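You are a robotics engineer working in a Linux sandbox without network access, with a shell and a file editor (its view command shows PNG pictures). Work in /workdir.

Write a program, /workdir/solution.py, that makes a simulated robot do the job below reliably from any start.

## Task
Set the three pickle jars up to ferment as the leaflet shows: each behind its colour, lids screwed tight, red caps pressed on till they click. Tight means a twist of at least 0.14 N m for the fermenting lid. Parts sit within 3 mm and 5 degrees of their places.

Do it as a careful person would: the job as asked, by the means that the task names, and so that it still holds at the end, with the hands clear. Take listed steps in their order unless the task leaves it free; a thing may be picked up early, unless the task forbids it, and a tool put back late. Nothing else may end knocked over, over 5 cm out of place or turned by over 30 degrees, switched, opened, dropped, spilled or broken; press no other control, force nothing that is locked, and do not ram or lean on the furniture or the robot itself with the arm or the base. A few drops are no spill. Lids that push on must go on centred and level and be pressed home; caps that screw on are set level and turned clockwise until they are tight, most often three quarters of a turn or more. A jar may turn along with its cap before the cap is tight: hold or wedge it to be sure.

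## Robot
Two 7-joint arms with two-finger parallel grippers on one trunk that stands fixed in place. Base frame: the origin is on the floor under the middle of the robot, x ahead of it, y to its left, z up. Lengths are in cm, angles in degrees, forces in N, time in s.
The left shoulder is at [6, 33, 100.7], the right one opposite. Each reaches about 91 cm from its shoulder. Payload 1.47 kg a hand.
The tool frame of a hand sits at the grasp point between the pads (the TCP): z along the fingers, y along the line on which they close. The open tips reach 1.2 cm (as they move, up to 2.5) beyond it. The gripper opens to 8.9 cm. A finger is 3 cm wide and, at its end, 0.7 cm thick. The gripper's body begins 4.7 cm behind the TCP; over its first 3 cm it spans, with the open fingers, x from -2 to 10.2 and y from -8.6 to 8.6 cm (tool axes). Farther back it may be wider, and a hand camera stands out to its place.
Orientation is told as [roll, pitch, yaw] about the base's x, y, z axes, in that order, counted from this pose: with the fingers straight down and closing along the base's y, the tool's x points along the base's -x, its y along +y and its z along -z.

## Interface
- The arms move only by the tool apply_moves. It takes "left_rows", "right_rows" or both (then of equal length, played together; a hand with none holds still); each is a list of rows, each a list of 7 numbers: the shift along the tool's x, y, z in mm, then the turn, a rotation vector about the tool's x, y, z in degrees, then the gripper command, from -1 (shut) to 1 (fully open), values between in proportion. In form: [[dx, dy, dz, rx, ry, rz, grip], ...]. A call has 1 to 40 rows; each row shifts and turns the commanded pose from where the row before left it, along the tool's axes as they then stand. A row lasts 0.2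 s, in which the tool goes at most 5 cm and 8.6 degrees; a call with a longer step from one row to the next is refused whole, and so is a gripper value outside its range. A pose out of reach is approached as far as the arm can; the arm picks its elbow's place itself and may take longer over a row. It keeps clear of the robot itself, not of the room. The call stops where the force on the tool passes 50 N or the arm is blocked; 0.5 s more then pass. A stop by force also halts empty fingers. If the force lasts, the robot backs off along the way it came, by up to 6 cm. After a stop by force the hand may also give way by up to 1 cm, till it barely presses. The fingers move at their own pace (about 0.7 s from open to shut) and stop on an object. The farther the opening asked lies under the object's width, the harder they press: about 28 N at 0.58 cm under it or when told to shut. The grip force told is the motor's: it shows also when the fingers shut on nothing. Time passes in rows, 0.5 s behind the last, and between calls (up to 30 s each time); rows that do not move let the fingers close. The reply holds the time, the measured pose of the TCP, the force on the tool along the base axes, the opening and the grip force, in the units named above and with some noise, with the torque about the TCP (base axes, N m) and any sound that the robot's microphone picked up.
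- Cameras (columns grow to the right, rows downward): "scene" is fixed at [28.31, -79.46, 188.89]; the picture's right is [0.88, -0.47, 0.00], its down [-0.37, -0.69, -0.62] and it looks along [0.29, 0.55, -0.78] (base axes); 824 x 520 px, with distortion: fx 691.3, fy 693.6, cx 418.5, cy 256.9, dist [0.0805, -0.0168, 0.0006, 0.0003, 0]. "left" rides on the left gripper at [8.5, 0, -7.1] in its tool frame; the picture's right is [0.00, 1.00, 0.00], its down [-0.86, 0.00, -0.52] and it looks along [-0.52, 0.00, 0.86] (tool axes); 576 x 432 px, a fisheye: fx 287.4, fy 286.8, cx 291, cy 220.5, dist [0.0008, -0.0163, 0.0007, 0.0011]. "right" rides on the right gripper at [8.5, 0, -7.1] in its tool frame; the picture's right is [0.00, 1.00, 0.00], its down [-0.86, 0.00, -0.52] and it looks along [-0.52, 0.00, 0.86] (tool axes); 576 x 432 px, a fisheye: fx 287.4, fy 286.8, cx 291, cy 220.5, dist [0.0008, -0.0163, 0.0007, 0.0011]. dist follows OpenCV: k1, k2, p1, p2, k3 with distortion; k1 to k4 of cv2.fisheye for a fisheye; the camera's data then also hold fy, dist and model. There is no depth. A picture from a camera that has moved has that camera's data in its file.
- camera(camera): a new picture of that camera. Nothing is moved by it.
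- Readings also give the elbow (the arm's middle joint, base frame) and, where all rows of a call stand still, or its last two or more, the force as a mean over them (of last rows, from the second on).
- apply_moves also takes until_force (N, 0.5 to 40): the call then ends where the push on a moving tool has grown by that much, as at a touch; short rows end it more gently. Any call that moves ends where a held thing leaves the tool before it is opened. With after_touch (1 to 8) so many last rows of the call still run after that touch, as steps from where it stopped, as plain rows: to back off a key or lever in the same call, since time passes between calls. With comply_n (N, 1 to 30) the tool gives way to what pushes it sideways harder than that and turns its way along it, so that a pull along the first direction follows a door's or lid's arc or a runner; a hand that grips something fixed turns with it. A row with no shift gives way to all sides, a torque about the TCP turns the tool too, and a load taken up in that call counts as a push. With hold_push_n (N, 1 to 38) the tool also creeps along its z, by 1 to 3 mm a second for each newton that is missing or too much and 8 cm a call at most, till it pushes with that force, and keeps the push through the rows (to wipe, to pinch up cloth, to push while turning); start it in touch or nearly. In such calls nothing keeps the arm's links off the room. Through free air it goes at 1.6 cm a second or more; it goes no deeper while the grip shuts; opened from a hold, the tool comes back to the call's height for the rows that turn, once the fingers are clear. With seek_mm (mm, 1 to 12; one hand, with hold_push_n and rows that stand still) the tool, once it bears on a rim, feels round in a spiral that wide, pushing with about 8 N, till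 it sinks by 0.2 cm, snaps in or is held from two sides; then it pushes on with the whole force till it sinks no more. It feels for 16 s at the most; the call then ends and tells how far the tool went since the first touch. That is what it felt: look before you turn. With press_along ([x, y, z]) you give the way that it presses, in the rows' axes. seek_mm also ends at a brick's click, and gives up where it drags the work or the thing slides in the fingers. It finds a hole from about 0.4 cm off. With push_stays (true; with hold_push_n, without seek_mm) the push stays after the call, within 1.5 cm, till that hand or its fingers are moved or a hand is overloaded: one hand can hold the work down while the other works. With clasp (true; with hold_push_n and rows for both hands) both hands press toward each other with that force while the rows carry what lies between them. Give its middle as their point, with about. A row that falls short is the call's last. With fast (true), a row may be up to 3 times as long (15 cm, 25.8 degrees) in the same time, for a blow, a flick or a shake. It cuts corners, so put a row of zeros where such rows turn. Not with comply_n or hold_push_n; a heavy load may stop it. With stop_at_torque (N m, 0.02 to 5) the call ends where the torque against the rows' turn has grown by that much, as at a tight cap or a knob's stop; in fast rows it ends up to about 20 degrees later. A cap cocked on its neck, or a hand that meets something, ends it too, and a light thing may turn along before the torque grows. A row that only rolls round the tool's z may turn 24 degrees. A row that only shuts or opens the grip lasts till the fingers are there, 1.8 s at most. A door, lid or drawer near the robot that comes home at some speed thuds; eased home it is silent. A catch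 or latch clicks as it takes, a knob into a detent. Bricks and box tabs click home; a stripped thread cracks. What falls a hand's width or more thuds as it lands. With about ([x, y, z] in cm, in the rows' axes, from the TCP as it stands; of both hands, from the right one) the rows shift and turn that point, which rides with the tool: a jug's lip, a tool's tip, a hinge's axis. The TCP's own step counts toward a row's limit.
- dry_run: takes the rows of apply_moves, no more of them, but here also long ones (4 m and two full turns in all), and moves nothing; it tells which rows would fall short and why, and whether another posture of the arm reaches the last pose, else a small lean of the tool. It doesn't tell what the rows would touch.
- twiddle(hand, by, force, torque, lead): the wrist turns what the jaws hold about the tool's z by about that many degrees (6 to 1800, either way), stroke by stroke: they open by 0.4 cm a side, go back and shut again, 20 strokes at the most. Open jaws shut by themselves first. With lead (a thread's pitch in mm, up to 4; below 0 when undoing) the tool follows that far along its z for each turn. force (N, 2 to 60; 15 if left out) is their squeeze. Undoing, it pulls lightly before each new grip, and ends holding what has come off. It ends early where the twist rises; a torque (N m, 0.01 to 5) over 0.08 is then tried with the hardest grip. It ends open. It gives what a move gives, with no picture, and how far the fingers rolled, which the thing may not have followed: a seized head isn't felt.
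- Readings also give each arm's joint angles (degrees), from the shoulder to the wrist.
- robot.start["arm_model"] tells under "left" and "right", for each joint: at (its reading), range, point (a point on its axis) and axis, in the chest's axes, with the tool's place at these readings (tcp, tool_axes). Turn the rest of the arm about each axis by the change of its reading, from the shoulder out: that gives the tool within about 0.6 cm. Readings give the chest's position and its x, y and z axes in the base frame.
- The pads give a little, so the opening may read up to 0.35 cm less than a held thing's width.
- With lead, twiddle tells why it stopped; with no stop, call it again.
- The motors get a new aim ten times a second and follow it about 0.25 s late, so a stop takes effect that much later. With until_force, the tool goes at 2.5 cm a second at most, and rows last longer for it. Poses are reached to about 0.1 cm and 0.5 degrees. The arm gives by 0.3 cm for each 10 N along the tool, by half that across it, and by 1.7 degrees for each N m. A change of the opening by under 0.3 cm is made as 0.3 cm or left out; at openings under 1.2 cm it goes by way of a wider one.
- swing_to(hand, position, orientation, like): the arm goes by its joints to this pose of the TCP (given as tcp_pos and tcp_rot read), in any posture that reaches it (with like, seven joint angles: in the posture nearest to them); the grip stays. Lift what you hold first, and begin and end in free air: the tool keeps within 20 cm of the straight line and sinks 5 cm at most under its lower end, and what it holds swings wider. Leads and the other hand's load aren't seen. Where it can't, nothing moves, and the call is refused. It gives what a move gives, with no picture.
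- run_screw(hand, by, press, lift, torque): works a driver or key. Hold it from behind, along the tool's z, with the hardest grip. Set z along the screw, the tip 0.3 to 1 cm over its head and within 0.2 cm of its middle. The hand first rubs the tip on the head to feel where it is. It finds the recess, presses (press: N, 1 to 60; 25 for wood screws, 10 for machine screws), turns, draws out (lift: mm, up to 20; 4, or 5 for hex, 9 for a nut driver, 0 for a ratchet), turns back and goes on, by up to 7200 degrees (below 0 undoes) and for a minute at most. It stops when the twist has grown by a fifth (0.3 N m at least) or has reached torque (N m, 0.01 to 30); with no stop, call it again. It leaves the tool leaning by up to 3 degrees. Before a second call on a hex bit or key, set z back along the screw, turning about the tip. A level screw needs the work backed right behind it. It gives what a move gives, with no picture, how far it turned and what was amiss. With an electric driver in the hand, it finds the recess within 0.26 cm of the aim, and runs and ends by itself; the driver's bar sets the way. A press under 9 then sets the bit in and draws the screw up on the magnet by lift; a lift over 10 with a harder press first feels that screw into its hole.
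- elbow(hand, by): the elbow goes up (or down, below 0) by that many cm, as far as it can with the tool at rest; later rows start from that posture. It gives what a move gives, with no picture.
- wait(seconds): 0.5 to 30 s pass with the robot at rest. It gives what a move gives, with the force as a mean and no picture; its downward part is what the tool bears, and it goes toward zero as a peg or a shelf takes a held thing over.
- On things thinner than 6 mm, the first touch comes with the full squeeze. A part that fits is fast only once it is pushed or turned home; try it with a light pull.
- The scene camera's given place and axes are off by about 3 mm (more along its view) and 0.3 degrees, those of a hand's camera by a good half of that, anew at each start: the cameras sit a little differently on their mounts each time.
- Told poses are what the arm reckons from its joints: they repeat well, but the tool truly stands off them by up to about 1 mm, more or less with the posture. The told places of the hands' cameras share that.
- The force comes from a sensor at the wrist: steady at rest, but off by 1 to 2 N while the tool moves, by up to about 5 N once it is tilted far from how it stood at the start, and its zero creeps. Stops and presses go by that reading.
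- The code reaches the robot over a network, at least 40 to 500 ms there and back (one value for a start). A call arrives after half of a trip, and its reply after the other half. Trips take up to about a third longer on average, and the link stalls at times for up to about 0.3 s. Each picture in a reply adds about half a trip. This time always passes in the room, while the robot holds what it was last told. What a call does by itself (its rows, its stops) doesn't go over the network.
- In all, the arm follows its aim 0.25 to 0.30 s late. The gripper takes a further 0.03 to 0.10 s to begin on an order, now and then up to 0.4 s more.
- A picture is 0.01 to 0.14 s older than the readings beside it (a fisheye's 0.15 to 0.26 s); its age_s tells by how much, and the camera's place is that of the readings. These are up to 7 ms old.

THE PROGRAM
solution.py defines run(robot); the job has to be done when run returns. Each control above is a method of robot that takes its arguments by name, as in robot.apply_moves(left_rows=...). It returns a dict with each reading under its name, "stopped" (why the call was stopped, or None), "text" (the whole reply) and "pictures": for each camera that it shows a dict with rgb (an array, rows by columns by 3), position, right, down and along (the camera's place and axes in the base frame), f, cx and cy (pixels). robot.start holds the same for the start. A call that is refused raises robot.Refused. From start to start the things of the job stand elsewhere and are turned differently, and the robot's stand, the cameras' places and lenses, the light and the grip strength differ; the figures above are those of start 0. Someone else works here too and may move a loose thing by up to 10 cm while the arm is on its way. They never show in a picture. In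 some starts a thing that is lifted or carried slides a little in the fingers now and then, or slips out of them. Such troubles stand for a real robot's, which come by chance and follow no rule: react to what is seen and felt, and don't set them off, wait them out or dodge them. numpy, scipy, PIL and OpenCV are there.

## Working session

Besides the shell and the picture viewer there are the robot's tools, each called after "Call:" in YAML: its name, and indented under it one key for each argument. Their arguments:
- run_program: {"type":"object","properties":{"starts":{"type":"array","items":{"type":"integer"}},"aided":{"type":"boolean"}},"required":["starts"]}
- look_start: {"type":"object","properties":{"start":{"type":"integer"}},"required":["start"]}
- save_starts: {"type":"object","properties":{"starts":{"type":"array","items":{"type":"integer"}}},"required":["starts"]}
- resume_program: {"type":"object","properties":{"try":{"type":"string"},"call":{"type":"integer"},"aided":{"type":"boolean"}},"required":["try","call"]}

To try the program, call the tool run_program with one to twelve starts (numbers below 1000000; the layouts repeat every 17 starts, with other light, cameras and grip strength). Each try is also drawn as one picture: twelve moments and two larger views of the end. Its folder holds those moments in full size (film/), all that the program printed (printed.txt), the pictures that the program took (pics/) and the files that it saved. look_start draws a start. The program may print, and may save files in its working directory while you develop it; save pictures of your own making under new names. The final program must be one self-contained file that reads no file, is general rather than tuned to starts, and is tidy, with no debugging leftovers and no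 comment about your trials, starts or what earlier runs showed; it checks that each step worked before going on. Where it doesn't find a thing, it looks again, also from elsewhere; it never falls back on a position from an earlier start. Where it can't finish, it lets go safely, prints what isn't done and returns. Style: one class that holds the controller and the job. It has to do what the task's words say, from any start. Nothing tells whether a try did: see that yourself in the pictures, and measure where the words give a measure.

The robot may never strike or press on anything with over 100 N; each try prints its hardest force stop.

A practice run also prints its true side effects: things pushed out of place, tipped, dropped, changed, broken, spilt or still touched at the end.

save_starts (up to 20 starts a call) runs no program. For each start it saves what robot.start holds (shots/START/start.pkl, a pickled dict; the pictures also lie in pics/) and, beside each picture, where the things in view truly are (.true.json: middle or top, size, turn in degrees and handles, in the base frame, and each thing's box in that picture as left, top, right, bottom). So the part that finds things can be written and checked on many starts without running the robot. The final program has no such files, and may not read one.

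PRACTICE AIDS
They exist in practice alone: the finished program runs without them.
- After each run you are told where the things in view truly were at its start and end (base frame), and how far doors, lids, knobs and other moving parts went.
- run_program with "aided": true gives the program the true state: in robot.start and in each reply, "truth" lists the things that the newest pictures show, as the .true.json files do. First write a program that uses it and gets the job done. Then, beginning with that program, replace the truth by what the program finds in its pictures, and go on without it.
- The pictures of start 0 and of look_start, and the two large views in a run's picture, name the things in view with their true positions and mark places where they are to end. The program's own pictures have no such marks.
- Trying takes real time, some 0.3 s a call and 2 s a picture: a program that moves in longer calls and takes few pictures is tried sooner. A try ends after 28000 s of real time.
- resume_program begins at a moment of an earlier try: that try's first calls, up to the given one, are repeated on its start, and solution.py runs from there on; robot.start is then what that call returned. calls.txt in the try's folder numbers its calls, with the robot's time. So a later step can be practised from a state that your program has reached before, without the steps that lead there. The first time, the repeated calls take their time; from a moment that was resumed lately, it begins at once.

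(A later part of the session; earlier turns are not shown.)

```bash
cd /workdir; cat dev/src/b_vis.py dev/src/c_fit.py
```

```text
# ---------------------------------------------------------------- pictures

# Each filter is a mix of R, G and B that is bright on one kind of surface and dark on the table.
FILTERS = {"green": (-0.5, 1.0, -0.6), "purple": (0.5, -1.0, 0.6), "orange": (0.6, -0.75, -0.1),
           "red": (0.6, -0.7, -0.3), "light": (0.2, 0.2, 0.0), "warm": (0.4, 0.0, -0.4)}
# Filters for colourless things mix a pixel's least and greatest channel with a level.
GREYNESS = {"pale": (0.6, -0.25, 0.0), "glassy": (0.9, -0.56, 120.0), "murky": (-1.0, 0.55, 160.0)}
WOOD = np.array([1.25, 1.0, 0.62])
# Pixels by which the bright side of an edge spreads.
BLOOM = 0.4


def project(view, points):
    q = (points - view.pos) @ view.axes.T
    r = np.hypot(q[..., 0], q[..., 1]) + 1e-9
    t = np.arctan2(r, q[..., 2])
    scale = t * np.polyval([*view.dist[::-1], 1.0], t * t) / r
    return q[..., :2] * scale[..., None] * view.focal + view.centre


def sample(image, pixels):
    grid = pixels.astype(np.float32)
    if grid.ndim == 2:
        return sample(image, grid[None])[0]
    return cv2.remap(image, grid, None, cv2.INTER_LINEAR, borderMode=cv2.BORDER_CONSTANT)


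def make_view(picture, p, R, width, mount, gain):
    """A hand camera's picture with its corrected place and with masks of what the hand hides."""
    axes = np.array([picture[name] for name in ("right", "down", "along")], float)
    view = Record(rgb=picture["rgb"].astype(np.float32) * np.float32(gain), filtered={},
                  pos=picture["position"] + mount[:3] @ axes, axes=turn(mount[3:]).T @ axes,
                  focal=np.array([picture["f"], picture["fy"]]), dist=np.array(picture["dist"]),
                  centre=np.array([picture["cx"], picture["cy"]]), p=p, R=R, width=width)
    rows, columns = np.indices(view.rgb.shape[:2])
    body = project(view, p + R @ [3.1, 0.0, -4.6])[1] - 12
    view.open = np.float32((np.hypot(columns - view.centre[0], rows - view.centre[1]) < 1.03 * view.focal[0])
                           & (rows > 2) & (rows < body) & (columns > 2) & (columns < columns.max() - 2))
    view.clear = view.open * gaps(view, [p + piece @ R.T for piece in finger_pieces(width)])
    return view


def gaps(view, pieces):
    """A mask of the pixels that some convex pieces leave free."""
    mask = np.ones_like(view.open)
    for points in pieces:
        hull = cv2.convexHull(np.round(project(view, points)).astype(np.int32))
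        cv2.polylines(cv2.fillConvexPoly(mask, hull, 0), [hull], True, 0, 7)
    return mask


def without(view, parts):
    """A view in which some parts are masked out."""
    mask = gaps(view, [piece for part in parts for piece in solids(part)])
    return changed(view, open=view.open * mask, clear=view.clear * mask)


def visible(view, points):
    """Which points are in the picture and not hidden; the fingers hide nothing that is between them."""
    pixels, between = project(view, points), np.abs((points - view.p) @ view.R[:, 1]) < view.width / 2 - 0.1
    return np.where(between, sample(view.open, pixels), sample(view.clear, pixels)) > 0.99


def filtered(view, name):
    if name not in view.filtered:
        if name in GREYNESS:
            channels, (least, most, level) = cv2.split(view.rgb), GREYNESS[name]
            image = least * np.min(channels, 0) + most * np.max(channels, 0) + level
        elif name == "dark line":
            grey = cv2.GaussianBlur(view.rgb.mean(2), (0, 0), 0.5) + 20
            image = 200 * (0.96 - grey / cv2.morphologyEx(grey, cv2.MORPH_CLOSE, np.ones((5, 5))))
        else:
            image = view.rgb @ np.float32(FILTERS[name])
        view.filtered[name] = np.maximum(cv2.GaussianBlur(image, (0, 0), 0.8), 0)
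    return view.filtered[name]


def white_balance(views):
    """Gains that give the table's wood, the commonest warm bright colour, its usual hue."""
    pixels = np.vstack([view.rgb[::4, ::4][view.clear[::4, ::4] > 0] for view in views]) + 1
    warmth = (pixels[:, 0] - pixels[:, 2]) * (pixels.max(1) < 250)
    pixels = pixels[warmth > np.percentile(warmth, 60)]
    return WOOD / np.median(pixels / pixels[:, 1:2], axis=0)


def edge_normals(view, points, along, outward):
    pixels = project(view, points)
    normals = unit((project(view, points + 0.02 * along) - pixels)[:, ::-1] * [1, -1])
    side = np.sum((project(view, points + 0.02 * outward) - pixels) * normals, 1)
    return pixels, normals * np.where(side < 0, -1, 1)[:, None]


def find_edges(image, pixels, normals, reach):
    """Along each normal, the offset at which the image falls off, and how clean that edge is (0 to 1)."""
    offsets = np.arange(-reach - 1.5, reach + 1.6, 0.5)
    line = pixels[:, None] + normals[:, None] * offsets[:, None]
    aside = normals[:, None, ::-1] * [1, -1]
    left, right = sample(image, line - aside), sample(image, line + aside)
    profile = (left + right + sample(image, line)) / 3
    fall, cross = (profile[:, :-4] - profile[:, 4:]) / 2, (left - right)[:, 2:-2] / 2
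    offsets = offsets[2:-2]
    peak = (fall[:, 1:-1] >= fall[:, :-2]) & (fall[:, 1:-1] > fall[:, 2:])
    merit = np.sqrt(np.maximum(fall - np.abs(cross), 0)) * np.exp(-0.5 * (offsets / reach) ** 2)
    rows, best = np.arange(len(pixels)), 1 + np.argmax(merit[:, 1:-1] * peak, 1)
    a, b, c = (fall[rows, best + i] for i in (-1, 0, 1))
    quality = np.clip((b - 0.3) / (np.hypot(b, 2 * cross[rows, best]) + 1.0), 0, 1) * peak[rows, best - 1]
    return offsets[best] + np.clip(0.25 * (c - a) / (2 * b - a - c + 1e-6), -0.5, 0.5), quality


def pixel_gradient(view, points, normals):
    """How many pixels along its normal each point moves for a cm along each base axis."""
    steps = project(view, points[:, None] + 0.01 * np.eye(3)) - project(view, points)[:, None]
    return np.einsum("nij,nj->ni", steps, normals) / 0.01


def line_edge(a, b, outward, count):
    a, b = np.asarray(a, float), np.asarray(b, float)
    share = (np.arange(count)[:, None] + 0.5) / count
    return np.stack(np.broadcast_arrays(a + share * (b - a), unit(b - a), np.asarray(outward, float)), 1)


def mount_error(views):
    """Shift and turn of a hand camera off its told place, from the outline of the open fingers."""
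    view, h = views[0], OPEN / 2 + 0.04
    image = -cv2.GaussianBlur(np.mean([v.rgb.mean(2) for v in views], 0), (0, 0), 0.7)
    edges = np.vstack([line_edge((1.0, h, 1.12), (-1.0, h, 1.12), -Y, 14),
                       line_edge((-1.46, h, 0.6), (-1.46, h, -2.0), -Y, 18),
                       line_edge((1.5, h + 0.72, 0.7), (1.5, h + 0.72, -0.5), Y, 14),
                       line_edge((1.45, h + 0.3, 1.12), (1.45, h + 0.6, 1.12), X + Z, 8)])
    edges = np.vstack([edges, edges * [1, -1, 1]]) @ view.R.T
    points, error = view.p + edges[:, 0], np.zeros(7)
    prior = np.diag(np.array([0.2, 0.2, 0.3, 0.1, 0.1, 0.15, 1.0]) ** -2.0)
    for reach in (12, 8, 4, 3, 2, 2):
        trial = changed(view, pos=view.pos + error[:3] @ view.axes, axes=turn(error[3:6]).T @ view.axes)
        pixels, normals = edge_normals(trial, points, edges[:, 1], edges[:, 2])
        offset, quality = find_edges(image, pixels, normals, reach)
        slope = -pixel_gradient(trial, points, normals)
        J = np.c_[slope @ view.axes.T, np.radians(np.cross(points - trial.pos, slope)) @ view.axes.T,
                  np.ones(len(points))]
        offset -= error[6]
        weighted = J.T * quality / (1 + (3 * offset / reach) ** 2)
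        error += np.linalg.solve(weighted @ J + prior, weighted @ offset - prior @ error)
    return error[:6]


# ---------------------------------------------------------------- outlines and pose fitting

def circle(radius, z, count=40):
    """Edge samples, each a point, a direction along the edge and a direction out of the shape."""
    a = np.linspace(0, 2 * np.pi, count, endpoint=False)
    outward = np.stack([np.cos(a), np.sin(a), 0 * a], 1)
    return np.stack([radius * outward + z * Z, np.cross(Z, outward), outward], 1)


def rectangle(centre, half_x, half_y, corner=0.2, step=0.5):
    sides = []
    for out, along, depth, half in ((X, Y, half_x, half_y - corner), (Y, X, half_y, half_x - corner)):
        for sign in (1, -1):
            mid = np.array(centre) + sign * depth * out
            sides.append(line_edge(mid - half * along, mid + half * along, sign * out, int(2 * half / step) + 1))
    return np.vstack(sides)


def inverted(edges):
    return edges * [[1], [1], [-1]]


def facing(edges, eye):
    return np.sum((eye - edges[:, 0]) * edges[:, 2], 1) > 0


def thin_line(edges, eye):
    """Both flanks of a line that is about a pixel wide."""
    across = 0.0028 * np.cross(edges[:, 1], eye - edges[:, 0])
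    return np.vstack([np.stack([edges[:, 0] + s * across, edges[:, 1], s * unit(across)], 1) for s in (1, -1)])


def cylinder_sides(eye, r0, z0, r1, z1, count):
    distance = np.hypot(*eye[:2])
    radius = r0 + (r1 - r0) * (eye[2] - z0) / (z1 - z0)
    if distance < 1.05 * abs(radius) + 0.12 * abs(eye[2] - z0):
        return np.zeros((0, 3, 3))
    outs = [turn((heading(eye) + s * np.degrees(np.arccos(radius / distance))) * Z)[:, 0] for s in (1, -1)]
    return np.vstack([line_edge(r0 * out + z0 * Z, r1 * out + z1 * Z, out, count) for out in outs])


def cylinder(eye, radius, z0, z1, count=40):
    """The silhouette of a solid cylinder."""
    edges = [cylinder_sides(eye, radius, z0, radius, z1, int(count * (z1 - z0) / (8 * radius)) + 1)]
    for z, seen in ((z0, eye[2] < z0), (z1, eye[2] > z1)):
        rim = circle(radius, z, count)
        rim = rim[facing(rim, eye) != seen]
        rim[:, 2, 2] = 1 if z == z1 else -1
        edges.append(rim)
    return np.vstack(edges)


def outline(part, eye):
    """The edges of a part that show from an eye point in its frame, by the filter that finds them."""
    if part.kind == "cap":
        return {"red": cylinder(eye, 1.94, -0.05, 1.39, 56)}
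    if part.kind == "float" and hasattr(part, "capped"):
        return {"murky": cylinder_sides(eye, 1.05, 1.0, 1.05, 2.6, 20)}
    if part.kind == "float":
        return {"green": circle(1.05, 3.55) if hasattr(part, "stacked") else cylinder(eye, 1.03, -0.08, 3.5)}
    if part.kind == "lid":
        rim = circle(2.84, 1.57, 64)
        return {"pale": np.vstack([rim[~facing(rim, eye)], inverted(cylinder(eye, 1.1, 1.66, 2.58, 28))])}
    if part.kind == "airlock":
        rim, floor, mark = circle(1.69, 9.38, 48), circle(1.68, 3.93, 32), circle(1.71, 6.51, 72)
        if eye[2] - 9.4 > 0.6 * np.hypot(*eye[:2]):
            edges = [rim, inverted(circle(1.51, 9.4, 24)), floor[facing(floor, eye * [0.5, 0.5, 1])]]
        else:
            edges = [rim[facing(rim, eye) != (eye[2] > 9.4)] + [0 * Z, 0 * Z, Z],
                     cylinder_sides(eye, 0.6, 3.15, 1.6, 3.75, 4)]
        edges.append(cylinder_sides(eye, 1.67, 3.9, 1.68, 9.3, 20))
        if eye[2] < 1.6 * np.hypot(*eye[:2]):
            edges.append(cylinder_sides(eye, 0.45, 0.1, 0.45, 1.6, 8))
        lid = circle(2.84, 0.67, 96 if hasattr(part, "with_lid") else 0)
        return {"glassy": np.vstack(edges), "pale": lid[~facing(lid, eye)],
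                "dark line": thin_line(mark[facing(mark, 0.7 * eye)], eye)}
    if part.kind == "jar":
        corners = circle(1.07, 7.1, 20)
        corners = corners[np.abs(corners[:, 0, :2]).min(1) > 0.1]
        corners[:, 0, :2] += 1.55 * np.sign(corners[:, 0, :2])
        top = np.vstack([rectangle(7.1 * Z, 2.62, 2.62, 1.07, 0.3), corners])
        edges = [top[~facing(top, eye)]]
        for corner in box_points((-1.57, 1.57), (-1.57, 1.57), (0, 0))[::2]:
            sides = cylinder_sides(eye - corner, 1.07, 1.0, 1.07, 7.0, 10) + [corner, 0 * Z, 0 * Z]
            edges.append(sides[np.all(sides[:, 2, :2] * corner[:2] > 0, 1)])
        return {part.colour: np.vstack(edges)}
    if part.kind == "stand":
        places = POCKET_PITCH * np.arange(-1, 2)
        edges = {colour: rectangle((x, -3.68, 3.43), 3.24, 1.14) for colour, x in zip(COLOURS, places)}
        pockets = [rectangle((x, POCKET_BACK, 3.4), 3.03, 3.03) for x in places]
        return {**edges, "light": inverted(np.vstack(pockets))}
    if part.kind == "leaflet":
        sides = [line_edge((s * 21, 0, 0), (s * 21, 1.5, 2.6), s * X, 6) for s in (1, -1)]
        return {"pale": np.vstack([line_edge(-21 * X, 21 * X, -Y, 60), *sides])}
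    if part.kind == "mat":
        top, foot = (rectangle(z * Z, 13.0, 12.0, step=1.0) for z in (1, 0))
        return {"warm": inverted(np.vstack([top[~facing(top, eye)], foot[facing(foot, eye)]]))}
    holes = [inverted(circle(0.5, 2.1, 10)) + [x * X, 0 * Z, 0 * Z] for x in (-7.5, 0, 7.5)]
    return {"light": np.vstack([rectangle(2.1 * Z, 11.0, 1.85, step=0.8), *holes])}


def match_edges(part, view, reach):
    """For each visible outline point: where it is, its normal, the edge's offset and its quality."""
    found = []
    for name, edges in outline(part, (view.pos - part.p) @ part.R).items():
        edges = edges @ part.R.T
        edges = edges[visible(view, part.p + edges[:, 0])] if len(edges) else edges
        if len(edges):
            points = part.p + edges[:, 0]
            pixels, normals = edge_normals(view, points, edges[:, 1], edges[:, 2])
            pixels += BLOOM * normals
            found.append((points, normals, *find_edges(filtered(view, name), pixels, normals, reach)))
    return [np.concatenate(column) for column in zip(*found)]


def near_views(part, views, most=4):
    """The nearest views that show the part."""
    near = [view for view in views if visible(view, part.p + HEIGHT[part.kind] * part.R[:, 2:].T)[0]]
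    return sorted(near, key=lambda view: np.linalg.norm(view.pos - part.p))[:most]


def fit_pose(part, views, shift, twist, axes=np.eye(3), reaches=(6, 4, 3, 2, 2)):
    """Moves a part's outline onto the edges; shift and twist tell its doubt along the given axes."""
    doubt = np.r_[shift, twist, 0.7] + 1e-4
    prior, change, start = np.diag(doubt ** -2.0), np.zeros(7), part
    for reach in reaches:
        A, b = prior.copy(), -prior @ change
        for view in views:
            found = match_edges(part, view, reach)
            if found:
                points, normals, offset, quality = found
                slope = pixel_gradient(view, points, normals)
                J = np.c_[slope @ axes, np.radians(np.cross(points - middle(part), slope)) @ axes,
                          np.ones(len(points))]
                offset = offset - change[6]
                weighted = J.T * quality ** 2 / (1 + (2.5 * offset / reach) ** 2)
                A, b = A + weighted @ J, b + weighted @ offset
        change += np.linalg.solve(A, b)
        R = turn(axes @ change[3:6]) @ start.R
        part = moved(start, middle(start) + axes @ change[:3] - R[:, 2] * HEIGHT[part.kind] / 2, R)
    part.score = agreement(part, views)
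    return part


def agreement(part, views):
    """The share of a part's visible outline that lies on clean edges."""
    found = [match_edges(part, view, 2) for view in views]
    marks = [quality * np.exp(-(offset / 2) ** 2) for _, _, offset, quality in filter(None, found)]
    return sum(m.sum() for m in marks) / (sum(map(len, marks)) + 4)


# ---------------------------------------------------------------- searching the table

CELL = 0.2
CORNER = np.array([44.0, -54.0])
GRID = (300, 610)


def plane_points(z, window=np.s_[:, :]):
    cells = np.moveaxis(np.indices(GRID, np.float32), 0, -1)[window]
    return np.dstack([CORNER + CELL * cells, np.full(cells.shape[:2], z)])


def plane_average(views, z, measure):
    """The mean over the views of something measured on their pictures laid onto a level plane."""
    total, weights = 0.0, np.full((*GRID, 1), 0.02, np.float32)
    for view in views:
        i, j = ((view.pos[:2] - CORNER) / CELL).astype(int)
        window = np.s_[max(i - 130, 0):i + 130, max(j - 130, 0):j + 130]
        points = plane_points(z, window)
        pixels = project(view, points)
        weight = ((sample(view.clear, pixels) > 0.99) * unit(view.pos - points)[..., 2] ** 4)[..., None]
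        value = measure(view, pixels)
        total = total + np.zeros((*GRID, value.shape[2]), np.float32)
        total[window] += weight * value
        weights[window] += weight
    return total / weights


def plane_edges(views, z, name):
    """The direction in which a filter falls off, long where the views agree on an edge in the plane."""
    def falls(view, pixels):
        image = cv2.GaussianBlur(sample(filtered(view, name), pixels), (0, 0), 0.7)
        slope = np.dstack(np.gradient(image))
        return -slope / (np.linalg.norm(slope, axis=2, keepdims=True) + 1.5)
    return plane_average(views, z, falls)


# For each way that a kind can rest: the height of its telling edges, and the turns to try.
STANDING = {"cap": (1.2, [0]), "float": (3.4, [0]), "lid": (1.7, [0]), "airlock": (9.4, [0]),
            "jar": (7.0, range(0, 90, 10)), "stand": (3.4, range(-135, -44, 3)),
            "rack": (2.1, range(-135, -44, 3)), "mat": (1.0, range(0, 180, 3)),
            "leaflet": (0.0, np.arange(-135, -44, 1.5))}
LYING = {"float": (1.1, range(0, 180, 15)), "airlock": (1.7, range(0, 360, 8))}


def candidates(blank_part, views, ground, lying, count):
    """The poses on a level ground at which a part's outline from above best meets the edges."""
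    height, yaws = (LYING if lying else STANDING)[blank_part.kind]
    tipped = turn(90 * Y) if lying else np.eye(3)
    centre = HEIGHT[blank_part.kind] / 2 * Z
    shape = {name: edges for name, edges in outline(blank_part, centre + 300 * tipped[2]).items()
             if len(edges) and name != "dark line"}
    fields = {name: plane_edges(views, ground + height, name) for name in shape}
    size = int(max(np.linalg.norm(((edges[:, 0] - centre) @ tipped.T)[:, :2], axis=1).max()
                   for edges in shape.values()) / CELL) + 2
    best, best_yaw = np.zeros(GRID, np.float32), np.zeros(GRID)
    for yaw in yaws:
        R, score = turn(yaw * Z) @ tipped, 0
        for name, edges in shape.items():
            outward = unit((edges[:, 2] @ R.T)[:, :2])
            cells = np.round((((edges[:, 0] - centre) @ R.T)[:, :2] + 0.08 * outward) / CELL).astype(int) + size
            kernel = np.zeros((2 * size + 1, 2 * size + 1, 2), np.float32)
            np.add.at(kernel, tuple(cells.T), outward / sum(map(len, shape.values())))
            score = score + sum(cv2.filter2D(fields[name][..., k], -1, kernel[..., k]) for k in (0, 1))
        best_yaw[score > best] = yaw
        best = np.maximum(best, score)
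    poses = []
    while len(poses) < count and best.max() > 0.1:
        i, j = np.unravel_index(best.argmax(), GRID)
        R = turn(best_yaw[i, j] * Z) @ tipped
        mid = np.r_[CORNER + CELL * np.array([i, j]), ground + (height if lying else centre[2])]
        poses.append(moved(blank_part, mid - R @ centre, R))
        cv2.circle(best, (int(j), int(i)), 12, 0, -1)
    return poses


def fit_resting(part, views, rise=0.5):
    """Refines the pose of a part that rests on something; rise is the doubt about its height."""
    if is_lying(part):
        return fit_pose(part, views, (3, 3, rise), (0, rise, 20), turn(heading(part.R[:, 2]) * Z))
    if part.kind == "cap" and len(views) > 2:
        tipped = fit_pose(part, views, (3, 3, rise), (15, 15, 0))
        if angle_between(tipped.R[:, 2], Z) > 10:
            return tipped
    return fit_pose(part, views, (3, 3, rise), (0, 0, 0 if part.kind in ROUND else 20))


# Middle and half width of the hue, and the range of the saturation, of each kind of surface.
TINT = {"cap": (3, 13, 0.5, 1), "float": (53, 22, 0.25, 1), "lid": (0, 180, 0, 0.36),
        "airlock": (0, 180, 0, 0.38), "leaflet": (0, 180, 0, 0.42),
        "purple": (324, 38, 0.1, 1), "orange": (23, 14, 0.2, 1), "green": (85, 38, 0.1, 1)}
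LEAST_SCORE = 0.34
LEAST_FIND = {"jar": 0.34, "lid": 0.45, "airlock": 0.28, "float": 0.39, "cap": 0.34}
LABEL_CONTRAST = 1.9


def right_colour(part, views):
    name = part.colour or part.kind
    if name not in TINT:
        return True
    if part.kind == "leaflet":
        spots = np.linspace((-19, 0.6, 1.0), (19, 0.6, 1.0), 20)
    elif part.kind == "airlock" or is_lying(part):
        spots = circle(0.5 * RADIUS[part.kind], 0.53 * HEIGHT[part.kind], 12)[:, 0]
    else:
        spots = circle(0.7 * RADIUS[part.kind], STANDING[part.kind][0], 12)[:, 0]
    points = part.p + spots @ part.R.T
    rgb = np.median(np.vstack([sample(view.rgb, project(view, points)) for view in views[:3]]), 0)
    hue, saturation, _ = cv2.cvtColor(rgb[None, None], cv2.COLOR_RGB2HSV)[0, 0]
    mid, spread, low, high = TINT[name]
    return abs(wrap(hue - mid)) <= spread and low <= saturation <= high


def spine(part):
    """Points along the thick stretch of a part's axis."""
    shares = (0.55, 0.7, 0.85) if part.kind == "airlock" else (0.25, 0.5, 0.75)
    return part.p + HEIGHT[part.kind] * np.outer(shares, part.R[:, 2])


def overlaps(part, other):
    """Whether a part would take the place of another thing, seen from above."""
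    x, y, _ = (middle(part) - other.p) @ other.R
    if other.kind == "leaflet":
        return abs(x) < 22 and y > -0.5
    if other.kind == "mat":
        return part.kind == "mat" and np.hypot(x, y) < 23
    if part.kind not in RADIUS:
        return False
    if other.kind in ("stand", "rack"):
        return abs(x) < 12 and abs(y) < (5 if other.kind == "stand" else 1) and part.p[2] < other.p[2] + 1.8
    gap = np.linalg.norm(spine(part)[:, None, :2] - spine(other)[:, :2], axis=2).min()
    return gap < 0.75 * (RADIUS[part.kind] + RADIUS[other.kind])


def search(kind, colour, count, views, grounds, known):
    """Finds up to count parts of a kind that rest on one of the grounds, beside the known things."""
    trials, found = [], []
    for lying in (False, True)[:1 + (kind in LYING)]:
        for ground in grounds:
            for part in candidates(Record(kind=kind, colour=colour), views, ground, lying, 2 * count + 6):
                near = near_views(part, views)
                if near and not any(overlaps(part, other) for other in known) and right_colour(part, near):
                    trials.append(fit_resting(part, near))
    for part in sorted(trials, key=lambda part: -part.score):
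        clear = part.score > LEAST_FIND.get(kind, 0.22)
        if clear and len(found) < count and not any(overlaps(part, other) for other in known + found):
            found.append(part)
    return found


def label_contrast(jar, views, jars):
    """How much paler the label's band is than the rest of a jar's -y side, in the best view of it."""
    bands = [jar.p + box_points((-1.2, 1.2), (-2.9, -2.9), zs, 0.25) @ jar.R.T
             for zs in ((4.0, 5.4), (6.4, 6.8), (2.6, 3.0))]
    contrasts = []
    for view in views:
        ray = view.pos - bands[0].mean(0)
        line = bands[0].mean(0) + np.outer(np.linspace(0, 2.5, 8), ray / ray[2])
        hidden = any(np.abs((line - other.p) @ other.R)[:, :2].max(1).min() < 2.8 for other in jars)
        if unit(ray) @ jar.R[:, 1] < -0.22 and not hidden and visible(view, np.vstack(bands)).all():
            label, above, below = (sample(view.rgb, project(view, band)).min(1).mean() + 4 for band in bands)
            contrasts.append(label / np.sqrt(above * below))
    return max(contrasts, default=LABEL_CONTRAST)


def face_label(jar, views, jars):
    """The jar with its frame turned so that its label lies on the -y side, like the stand's colours."""
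    turns = [moved(jar, jar.p, jar.R @ turn(angle * Z)) for angle in (0, 90, 180, 270)]
    contrasts = [label_contrast(turned, views, jars) for turned in turns]
    return changed(turns[np.argmax(contrasts)], sure=max(contrasts) > 1.2 * LABEL_CONTRAST)


def end_shade(part, views, top):
    """How bright one end of a lying float is beside its side, or None if no view shows that end."""
    end, outward = part.p + top * HEIGHT["float"] * part.R[:, 2], (2 * top - 1) * part.R[:, 2]
    points = np.array([end + 0.1 * Z, middle(part) + RADIUS["float"] * Z])
    shades = [np.divide(*sample(view.rgb, project(view, points))[:, 1] + 1) for view in views
              if 0.4 < unit(view.pos - end) @ outward < 0.85 and visible(view, points).all()]
    return np.percentile(shades, 25) if shades else None


def open_end_down(part, views):
    """A lying float with its foot at the darker end, which is the open one."""
    foot, top = (end_shade(part, views, top) or 0.16 for top in (False, True))
    if foot > top:
        part = moved(part, part.p + HEIGHT["float"] * part.R[:, 2], turn(180 * Z) @ part.R)
    part.sure = min(foot, top) < 0.1
    return part


def cloth_heaps(views, table):
    """The cells of the table that heaps of yellow cloth cover."""
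    def yellow(view, pixels):
        return np.float32(sample(filtered(view, "green"), pixels) > 0.13 * sample(view.rgb, pixels)[..., 1])[..., None]

    share = cv2.blur(plane_average(views, table + 2, yellow), (9, 9))
    return cv2.morphologyEx(np.uint8(share > 0.4), cv2.MORPH_OPEN, disc(4.5)) > 0


def disc(radius):
    return cv2.getStructuringElement(cv2.MORPH_ELLIPSE, (2 * int(round(radius / CELL)) + 1,) * 2)


def fit_widely(part, views):
    """Fits an upright part whose height is known and whose place may be a little off."""
    best = fit_resting(part, views, rise=0.05)
    for offset in circle(0.7, 0.0, 6)[:, 0]:
        if best.score < 0.5:
            trial = fit_resting(moved(part, part.p + offset, part.R), views, rise=0.05)
            best = max(best, trial, key=lambda seen: seen.score)
    return best


def fit_held(held, views, lead):
    """The pose in the tool frame of a held part; another pose must beat the given one by a lead."""
    up = views[-1].R[2]
    axes = np.array([np.cross(Y, up), Y, up]).T
    views = [changed(view, pos=(view.pos - view.p) @ view.R, axes=view.axes @ view.R, p=0 * Z, R=np.eye(3))
             for view in views]

    def fit(slide, pitch, shift, twist):
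        pads = (finger_reach(views[-1].width) - 1.5) * Z
        start = moved(held, pads + turn(pitch * Y) @ (held.p - pads) - slide * up, turn(pitch * Y) @ held.R)
        return fit_pose(start, views, shift, (0, twist, 0), axes, (5, 3, 2, 2))

    steady = best = fit_pose(held, views, (0.04, 0.04, 0.15), (0, 0, 0), views[-1].axes.T, (5, 3, 2, 2))
    slid = [fit(slide, 0, (0.03, 0.04, 0.5), 0) for slide in (0, 0.5, 1.0)]
    turned = [fit(slide, pitch, (0.1, 0.04, 0.5), 4) for slide, pitch in product((0, 0.7), (0, -6, 6, -14, 14))]
    for trials, least in ((slid, lead / 3), (turned, lead)):
        rival = max(trials, key=lambda seen: seen.score)
        if rival.score > best.score + least:
            best = rival
    return held if best is steady else moved(best, best.p * [1, 0, 1] + held.p * Y, best.R)
```

```bash
cd /workdir; cat dev/src/d_plan.py dev/src/e_next.py
```

```text
# ---------------------------------------------------------------- room for the hand

SHOULDER = {"left": np.array([6.0, 33.0, 100.7]), "right": np.array([6.0, -33.0, 100.7])}
LONGEST_STRETCH, WIDEST_TWIST = 63.8, 150.0
JAW_ROOM = 0.9
MARGINS = (0.2, 0.6, 1.2, 2.0)
SLABS = {"stand": (12.5, 5.5), "rack": (11.0, 1.85), "mat": (13.0, 12.0)}


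def solids(part):
    """Convex pieces of a thing as points in the base frame."""
    def drum(radius, z0, z1):
        return np.vstack([circle(radius, z, 16)[:, 0] for z in (z0, (z0 + z1) / 2, z1)])

    if part.kind in SLABS:
        x, y = SLABS[part.kind]
        pieces = [box_points((-x, x), (-y, y), (0, HEIGHT[part.kind]))]
    elif part.kind == "jar":
        corners = box_points((-2.1, 2.1), (-2.1, 2.1), (0, 0))[::2]
        pieces = [np.vstack([drum(0.8, 0, 8.3) + corner for corner in corners]), drum(2.6, 8.3, 10)]
    elif part.kind == "lid":
        pieces = [drum(2.9, 0, 1.7), drum(1.0, 1.7, 2.7)]
    elif part.kind == "airlock":
        pieces = [drum(0.7, 0, 3.1), drum(1.7 if is_lying(part) else 1.9, 3.1, 9.4)]
    else:
        pieces = [drum(RADIUS[part.kind], 0, HEIGHT[part.kind])]
    return [part.p + piece @ part.R.T for piece in pieces]


def height_maps(floor, things):
    """How high things stand over each cell, widened by each of the margins."""
    heights = floor.copy()
    for thing in things:
        if thing.kind == "leaflet":
            x, y, _ = np.moveaxis((plane_points(0) - thing.p) @ thing.R, -1, 0)
            slope = thing.p[2] + np.minimum(1.0 + 1.9 * y, 28)
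            heights = np.float32(np.where((np.abs(x) < 22) & (y > -0.3), np.maximum(slope, heights), heights))
            continue
        for piece in solids(thing):
            hull = cv2.convexHull(np.round((piece[:, 1::-1] - CORNER[::-1]) / CELL).astype(np.int32))
            heights = np.maximum(heights, cv2.fillConvexPoly(np.zeros_like(heights), hull, piece[:, 2].max()))
    return np.stack([cv2.dilate(heights, disc(margin)) for margin in MARGINS], -1)


def depths(maps, points):
    """For each margin, how far the points would have to rise to be clear."""
    cells = np.clip(((points[:, :2] - CORNER) / CELL + 0.5).astype(int), 0, np.array(GRID) - 1)
    return (maps[cells[:, 0], cells[:, 1]] - points[:, 2:]).max(0)


@lru_cache(maxsize=None)
def hand_points(*widths):
    """Points on the fingers at these openings, and a little outside the hand, camera and wrist."""
    boxes = [((-2.5, 3.5), (-5.4, 5.4), (-10, -4.3), 1.5), ((-4.2, 4.2), (-4.9, 4.9), (-21, -8), 2),
             ((-6, -4), (-2, 2), (-12, -7.7), 2), ((4, 11.3), (-2.3, 2.3), (-13, -6), 2),
             ((-6, 6), (-6, 6), (-32, -20), 2.4)]
    return np.vstack([box_points(*box) for box in boxes] + [p for w in widths for p in finger_pieces(w, 0.9)])


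def wrist_frame(hand, p, z):
    """The tool axes at which the last joint is at its middle, and the place of the wrist."""
    flange = p - 24.7 * z
    outward = unit((flange - SHOULDER[hand]) * [1, 1, 0]) + 0.5 * Z
    x = unit(outward - (outward @ z) * z)
    return np.array([x, np.cross(z, x), z]).T, flange - 7.6 * x


def posture(hand, p, R):
    """How far the arm is stretched, and how far its last joint is twisted."""
    frame, wrist = wrist_frame(hand, p, R[:, 2])
    return np.linalg.norm(wrist - SHOULDER[hand]), heading(R[:, 0] @ frame)


def pose_cost(hand, p, R, width, maps, rise=5.0, room=JAW_ROOM):
    """The price of gripping or letting go at a pose; infinite where the hand cannot be."""
    stretch, twist = posture(hand, p, R)
    if stretch > LONGEST_STRETCH or abs(twist) > WIDEST_TWIST:
        return np.inf
    stretch = max(stretch, posture(hand, p + rise * Z, R)[0])
    if stretch > LONGEST_STRETCH:
        return np.inf
    points = p + hand_points(width, width + room) @ R.T
    if R[2, 2] > -0.7:
        points = np.vstack([points, wrist_frame(hand, p, R[:, 2])[1] + box_points((-6, 6), (-6, 6), (-6, -6), 2.4)])
    blocked = depths(maps, points) > -0.1
    if blocked[0]:
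        return np.inf
    return blocked @ [0, 6, 2, 0.7] + 0.3 * max(stretch - 60, (40 - stretch) / 4, 0) ** 2 + (twist / 70) ** 2


# ---------------------------------------------------------------- grasps

# The height on a part down to which the pads reach, and the leans of the hand from its axis, best first.
PAD_DOWN_TO = {"jar": 5.4, "lid": 0.3, "airlock": 5.5, "float": 2.1, "cap": 0.28}
UPRIGHT_LEANS = {"jar": (0, 8, 16, 24, 32, 42), "lid": (0, 8, 16, 24, 32, 40), "cap": (0, 8, 16, 24, 32, 40),
                 "airlock": (8, 68, 16, 0, 76, 28, 58, 42), "float": (12, 0, 24, 34, 44)}
LYING_LEANS = {"airlock": (72, 82, 62, 92, 102, 114, 126, 136), "float": (90, 82, 98, 74, 106, 116, 126)}


def hold(part, lean, spin, higher=0.0, flip=0):
    """The part's pose in the tool frame when the hand leans from its axis and is spun round it."""
    R = aim(spin, lean).T
    axis, forward = R[:, 2], np.cross(R[:, 2], Y)
    radius = RADIUS[part.kind]

    def pad_extent(direction):
        return 1.25 * abs(direction[0]) + 1.65 * abs(direction[2]) + 0.25 * np.abs(direction).max()

    foot = (finger_reach(2 * radius) - 1.9) * Z - (pad_extent(axis) + PAD_DOWN_TO[part.kind] + higher) * axis
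    if is_lying(part):
        past_axis = radius - 0.3 - (radius + 1.2) * abs(np.sin(np.radians(spin)))
        foot = foot + max(pad_extent(forward) - past_axis, 0) * forward
    return moved(part, turn(flip * Z) @ foot, turn(flip * Z) @ R)


def tool_pose(held, p, R):
    """Where the tool is when the part that it holds is at a pose."""
    return p - R @ held.R.T @ held.p, R @ held.R.T


def grasp_pose(grasp):
    p, R = tool_pose(grasp.held, grasp.part.p, grasp.part.R)
    return p, turn(grasp.skew * Z) @ R


def grasps(part, maps, skew=0, pads_along=0 * Z):
    """Every way for either hand to take a part, cheapest first; fingers set askew turn it as they shut."""
    long, room = part.kind == "airlock", JAW_ROOM + 0.11 * abs(skew)
    if is_lying(part):
        leans = LYING_LEANS[part.kind]
        ways = product(leans, (0, -8, 8, -16, 16) if long else (0, -7, 7), (0, -1.6, 1.6) if long else (0,), (0, 180))
    else:
        leans = UPRIGHT_LEANS[part.kind]
        ways = product(leans, range(0, 360, 90 if part.kind == "jar" else 15), (0, 1.6) if long else (0,), (0,))
    cheapest = {}
    for lean, spin, higher, flip in ways:
        grasp = Record(part=part, lean=lean, held=hold(part, lean, spin, higher, flip), skew=skew, room=room)
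        p, R = grasp_pose(grasp)
        awkward = 0.2 * leans.index(lean) ** 2 + 12 * abs(R[2, 1]) + 0.5 * abs(higher) + flip / 180
        awkward += 12 * (R[:, 1] @ pads_along) ** 2
        for hand in SHOULDER:
            cost = awkward + pose_cost(hand, p, R, 2 * RADIUS[part.kind], maps, room=room)
            cost += 1.5 * getattr(part, "mishaps", []).count((hand, lean)) ** 2
            key = hand, lean, flip, spin * (part.kind == "jar")
            if cost < (cheapest[key].cost if key in cheapest else np.inf):
                cheapest[key] = changed(grasp, hand=hand, cost=cost)
    return sorted(cheapest.values(), key=lambda grasp: grasp.cost)


def best_move(options, p, attitudes, maps):
    """The cheapest pair of a grasp and an attitude in which to set the part down at p, or None."""
    best = None
    for grasp in options:
        if best and grasp.cost >= best.cost:
            break
        for R in attitudes:
            tool = tool_pose(grasp.held, p, R)
            if tool[1][2, 2] < 0.3 and tool[1][2, 0] > -0.6:
                cost = grasp.cost + pose_cost(grasp.hand, *tool, 2 * RADIUS[grasp.part.kind], maps)
                if cost < (best.cost if best else np.inf):
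                    best = Record(grasp=grasp, p=p, R=R, cost=cost)
    return best


def spun(step):
    return [turn(angle * Z) for angle in range(0, 360, step)]


def route(hand, start, end, cloud, maps, level, room):
    """Poses from one to another that keep some points of the tool frame over everything, but low."""
    (p0, R0), (p1, R1) = start, end
    twists = posture(hand, p0, R0)[1], posture(hand, p1, R1)[1]
    turning = max(abs(twists[1] - twists[0]), angle_between(R0[:, 2], R1[:, 2]))
    distance, best = np.linalg.norm((p1 - p0)[:2]), None
    for bow in (0, 5, -5, 10, -10) if distance > 6 else (0,):
        shares = np.linspace(0, 1, 2 + int(max(np.hypot(distance, 3 * bow) / 1.2, turning / 4)))
        poses = []
        for s in shares:
            p = p0 + s * (p1 - p0) + bow * np.sin(np.pi * s) * unit(np.cross(Z, p1 - p0))
            frame = wrist_frame(hand, p, unit((1 - s) * R0[:, 2] + s * R1[:, 2]))[0]
            R = frame @ turn((twists[0] + s * (twists[1] - twists[0])) * Z)
            poses.append((p + max(depths(maps, p + cloud @ R.T)[level] + room, 0) * Z, R))
        heights = roof(shares, np.array([p[2] for p, _ in poses]))
        poses = [(np.r_[p[:2], z], R) for (p, R), z in zip(poses, heights)]
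        excess = max(posture(hand, *pose)[0] for pose in poses) - LONGEST_STRETCH
        cost = heights.max() + 0.3 * abs(bow) + 20 * max(excess, 0)
        if best is None or cost < best[0]:
            best = cost, poses
    return best[1] + [end]


def roof(x, y):
    """The lowest arch over some points."""
    corners = [0]
    while corners[-1] < len(x) - 1:
        i = corners[-1]
        corners.append(i + 1 + int(np.argmax((y[i + 1:] - y[i]) / (x[i + 1:] - x[i]))))
    return np.interp(x, x[corners], y[corners])


# ---------------------------------------------------------------- choosing the next move

ORDER = ("jar", "lid", "airlock", "float", "cap")
# Heights of a part's foot over the stand's: at its first touch, when it is let go, and in the end.
TOUCH = {"jar": 3.4, "lid": 11.0, "airlock": 12.3, "float": 19.9, "cap": 19.9}
RELEASE = {"jar": 1.0, "lid": 10.0, "airlock": 10.5, "float": 18.1, "cap": 18.7}
SEAT = {"jar": 1.0, "lid": 9.6, "airlock": 10.5, "float": 15.0, "cap": 18.7}


def seat(scene, colour, kind, heights=SEAT):
    """A part in its place over the pocket behind a colour."""
    local = [POCKET_PITCH * (COLOURS.index(colour) - 1), POCKET_BACK, heights[kind]]
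    return Record(kind=kind, colour=colour if kind == "jar" else None, stacked=True,
                  p=scene.stand.p + scene.stand.R @ local, R=scene.stand.R)


def bearer(scene, colour):
    """The thing that takes the next part at a colour."""
    count = scene.built[colour]
    return changed(seat(scene, colour, ORDER[min(count, 3) - 1]), with_lid=True) if count else scene.stand


def obstacles(scene, loose=None, built=None):
    """Height maps of the scene with these loose parts, and so many parts stacked at each colour."""
    stacks = [seat(scene, colour, kind) for colour, count in (built or scene.built).items() for kind in ORDER[:count]]
    return height_maps(scene.floor, scene.fixed + [scene.stand] + stacks + (scene.loose if loose is None else loose))


def others(scene, *parts):
    return [other for other in scene.loose if all(other is not part for part in parts)]


def obstacles_at_its_turn(scene, part):
    rank = ORDER.index(part.kind)
    later = [other for other in scene.loose if ORDER.index(other.kind) > rank]
    return obstacles(scene, later, dict.fromkeys(COLOURS, rank + 1))


def open_colours(scene, part):
    return [colour for colour in COLOURS
            if scene.built[colour] <= ORDER.index(part.kind) and part.colour in (None, colour)]


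def seat_maps(scene, part, colour):
    """What is in the hand's way at a seat; the stack under the part itself is not."""
    rank = ORDER.index(part.kind)
    built = {c: 0 if c == colour else max(scene.built[c], rank) for c in COLOURS}
    return obstacles(scene, [other for other in others(scene, part) if ORDER.index(other.kind) >= rank], built)


def move_to_seat(scene, options, colour, maps):
    if not options:
        return None
    goal = seat(scene, colour, options[0].part.kind, RELEASE)
    move = best_move(options, goal.p, [goal.R] if goal.kind == "jar" else spun(15), maps)
    if move:
        move.colour = colour
    return move


def free_spots(scene, part, maps):
    """Level, empty places on the table or a mat, the handiest first."""
    room = 3.0 if part.kind in ("jar", "airlock") else 2.0
    top = cv2.dilate(maps[..., -1], disc(room))
    level = (top - cv2.erode(maps[..., 0], disc(room + 1)) < 0.1) & (top < scene.table + 1.5)
    things = np.array([thing.p for thing in scene.fixed + [scene.stand] if thing.kind != "leaflet"])
    low, high = things[:, :2].min(0) - [11, 10], things[:, :2].max(0) + [0, 10]
    spots = [np.r_[point[:2], z] for point, z, flat in
             zip(*(array[::10, ::10].reshape(-1, *array.shape[2:]) for array in (plane_points(0), top, level)))
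             if flat and np.all(point[:2] > low) and np.all(point[:2] < high)]
    handy = np.array([60.0, (part.p[1] + scene.stand.p[1]) / 2])
    spread = []
    for spot in sorted(spots, key=lambda spot: np.linalg.norm(spot[:2] - handy)):
        if all(np.linalg.norm(spot - other) > 5 for other in spread):
            spread.append(spot)
    return spread


def move_aside(scene, part, grip=None):
    """A move to a free place, best one from which the part can be taken straight to its seat, or None."""
    now, later = obstacles(scene, others(scene, part)), obstacles_at_its_turn(scene, part)
    options = [grip] if grip else grasps(part, now)
    if not options and is_lying(part):
        options = grasps(part, now, 35) or grasps(part, now, -35)
    seats = {colour: seat_maps(scene, part, colour) for colour in open_colours(scene, part)}
    rests = [(0 * Z, [R]) for R in spun(15)] if part.kind == "jar" else [(0 * Z, spun(15))]
    if part.kind in LYING:
        tipped = [R @ turn(90 * Y) for R in spun(30)]
        rests += [(RADIUS[part.kind] * Z - HEIGHT[part.kind] / 2 * R[:, 2], [R]) for R in tipped]
    moves = []
    for spot in free_spots(scene, part, now) if options else ():
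        for offset, attitudes in rests:
            move = best_move(options, spot + offset, attitudes, now)
            if move:
                resting = moved(part, move.p, move.R)
                again = grasps(resting, later)
                onward = [move_to_seat(scene, again, colour, maps) for colour, maps in seats.items()]
                if grip or any(onward):
                    wobbly = part.kind == "airlock" and not is_lying(resting)
                    move.cost += np.mean([step.cost if step else 15 for step in onward]) + 8 * wobbly
                    move.colour = None
                    moves.append(move)
        if len(moves) >= 8:
            break
    return min(moves, key=lambda move: move.cost, default=None)


def lowest_cost(options):
    return options[0].cost if options else np.inf


def make_way(scene, part):
    """A move that takes a part, or else a neighbour that hems it in, to a better place."""
    move = move_aside(scene, part)
    neighbours = [o for o in others(scene, part) if np.linalg.norm(middle(o) - middle(part)) < 14]
    groups = [[o] for o in neighbours] + [list(pair) for pair in permutations(neighbours, 2)]
    for group in groups:
        if not move and grasps(part, obstacles(scene, others(scene, part, *group))):
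            move = move_aside(scene, group[0])
    return move


def next_move(scene, kind):
    """The next move toward seating the parts of a kind, or None if there is none."""
    for part in scene.loose:
        if part.kind != kind and not hasattr(part, "settled"):
            part.settled = True
            late = lowest_cost(grasps(part, obstacles_at_its_turn(scene, part)))
            now = lowest_cost(grasps(part, obstacles(scene, others(scene, part)))) if late > 6 else late
            move = make_way(scene, part) if late == np.inf or late > now + 5 else None
            if move and move.cost + 2 < late:
                del part.settled
                return move
    parts = [part for part in scene.loose if part.kind == kind and open_colours(scene, part)]
    colours = [colour for colour in COLOURS if scene.built[colour] == ORDER.index(kind)]
    table = []
    for part in parts:
        options = grasps(part, obstacles(scene, others(scene, part)))
        table.append({colour: move_to_seat(scene, options, colour, seat_maps(scene, part, colour))
                      for colour in open_colours(scene, part)})
    table += [{}] * (len(colours) - len(table))
    plans = ([row.get(colour) for row, colour in zip(rows, colours)] for rows in permutations(table))
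    plan = min(plans, key=lambda moves: sum(move.cost if move else 100 for move in moves))
    if any(plan):
        return min(filter(None, plan), key=lambda move: 2 * move.grasp.cost - move.cost
                   - 0.05 * np.linalg.norm(move.p - SHOULDER[move.grasp.hand]))
    return next(filter(None, (make_way(scene, part) for part in parts)), None)


def best_stroke(scene, colour, ready):
    """The hand, its lean and the longest run of clockwise spins for screwing a lid."""
    lid, strokes = seat(scene, colour, "lid"), []
    maps = seat_maps(scene, lid, colour)
    for hand, lean in product(SHOULDER, (0, 10, 20, 30)):
        held = hold(lid, lean, 0)
        runs = [[]]
        for spin in heading(lid.p - SHOULDER[hand]) + np.arange(120, -121, -10):
            cost = pose_cost(hand, *tool_pose(held, lid.p, turn(spin * Z)), 2 * RADIUS["lid"], maps, rise=4.0)
            runs = runs[:-1] + [runs[-1] + [spin]] if cost < 8 else runs + [[]]
        spins = max(runs, key=len)
        if len(spins) > 2:
            strokes.append(Record(hand=hand, held=held, spins=spins,
                                  cost=lean / 8 + 36 / (len(spins) - 1) - (hand in ready)))
    if not strokes:
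        raise RuntimeError("no hand can turn the lid")
    return min(strokes, key=lambda stroke: stroke.cost)


def best_press(scene, colour):
    """The hand, the place of its lowest finger edge from the TCP, and its axes for pressing a cap."""
    cap, presses = seat(scene, colour, "cap"), []
    maps = seat_maps(scene, cap, colour)
    for hand, lean, aside in product(SHOULDER, (8, 16, 24, 32, 40), (0, -25, 25)):
        R = aim(heading(cap.p - SHOULDER[hand]) + aside, lean)
        tip = R @ [-1.15, 0, finger_reach(0) - 0.35] - 0.35 * Z
        cost = pose_cost(hand, cap.p + HEIGHT["cap"] * Z - tip, R, 0.0, maps, rise=3.0)
        presses.append((cost + (lean / 18) ** 2, hand, tip, R))
    return min(presses, key=lambda press: press[0])[1:]


def read_stack(scene, colour, views):
    """How many parts are stacked at a colour; it takes clearer signs to raise the count than to keep it."""
    for count in range(len(ORDER), 0, -1):
        top = seat(scene, colour, ORDER[count - 1])
        scores = [fit_resting(top, [view], rise=0.2).score for view in near_views(top, views, 5)]
        if max(scores, default=0) > (0.28 if count <= scene.built[colour] else 0.55):
            return count
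    return 0


def float_offset(scene, colour, views):
    """How far a float hangs off the axis of the cap over it, going by views from the side."""
    directions, offsets = [], []
    for view in views:
        cap = fit_widely(seat(scene, colour, "cap"), [view])
        if cap.score < LEAST_SCORE:
            raise RuntimeError("a cap is not in its place")
        centred = changed(cap, kind="float", capped=True, p=cap.p + (SEAT["float"] - SEAT["cap"]) * Z)
        directions.append(unit(np.cross(Z, cap.p - view.pos)))
        axes = turn(heading(directions[-1]) * Z)
        offsets.append((fit_pose(centred, [view], (1, 0, 0), (0, 0, 0), axes).p - cap.p) @ directions[-1])
    return np.linalg.lstsq(directions, offsets, rcond=1e-3)[0]


def read_scene(views, built):
    """All that the views show: the fixtures, how far each stack has got, and the loose parts."""
    stands = search("stand", None, 1, views, [TABLE_HEIGHT], [])
    if not stands:
        return None
    table = stands[0].p[2]
    fixed = search("leaflet", None, 1, views, [table + 0.5], [])
    fixed += [moved(mat, np.r_[mat.p[:2], table], mat.R) for mat in search("mat", None, 2, views, [table], fixed)]
    fixed += search("rack", None, 1, views, [table + 1], fixed)
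    scene = Record(table=table, floor=np.float32(table + 8 * cloth_heaps(views, table)), stand=stands[0],
                   fixed=fixed, loose=[], built=dict(built))
    for colour in COLOURS:
        scene.built[colour] = read_stack(scene, colour, views)
        jar = face_label(seat(scene, colour, "jar"), views, [seat(scene, other, "jar") for other in COLOURS])
        if scene.built[colour] == 1 and jar.sure and jar.R[:, 0] @ scene.stand.R[:, 0] < 0.5:
            scene.built[colour] = 0
            scene.loose.append(jar)
        elif scene.built[colour] == 0:
            scene.loose += search("jar", colour, 1, views, [table, table + 1], stands + fixed + scene.loose)
    scene.loose = [face_label(jar, views, scene.loose) for jar in scene.loose]
    for kind in ("lid", "cap", "float", "airlock"):
        count = sum(count <= ORDER.index(kind) for count in scene.built.values())
        if count:
            rest = [without(view, scene.loose) for view in views] if kind == "airlock" else views
            found = search(kind, None, count, rest, [table, table + 1], stands + fixed + scene.loose)
            scene.loose += [open_end_down(part, views) if kind == "float" and is_lying(part) else part
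                            for part in found]
    return scene
```

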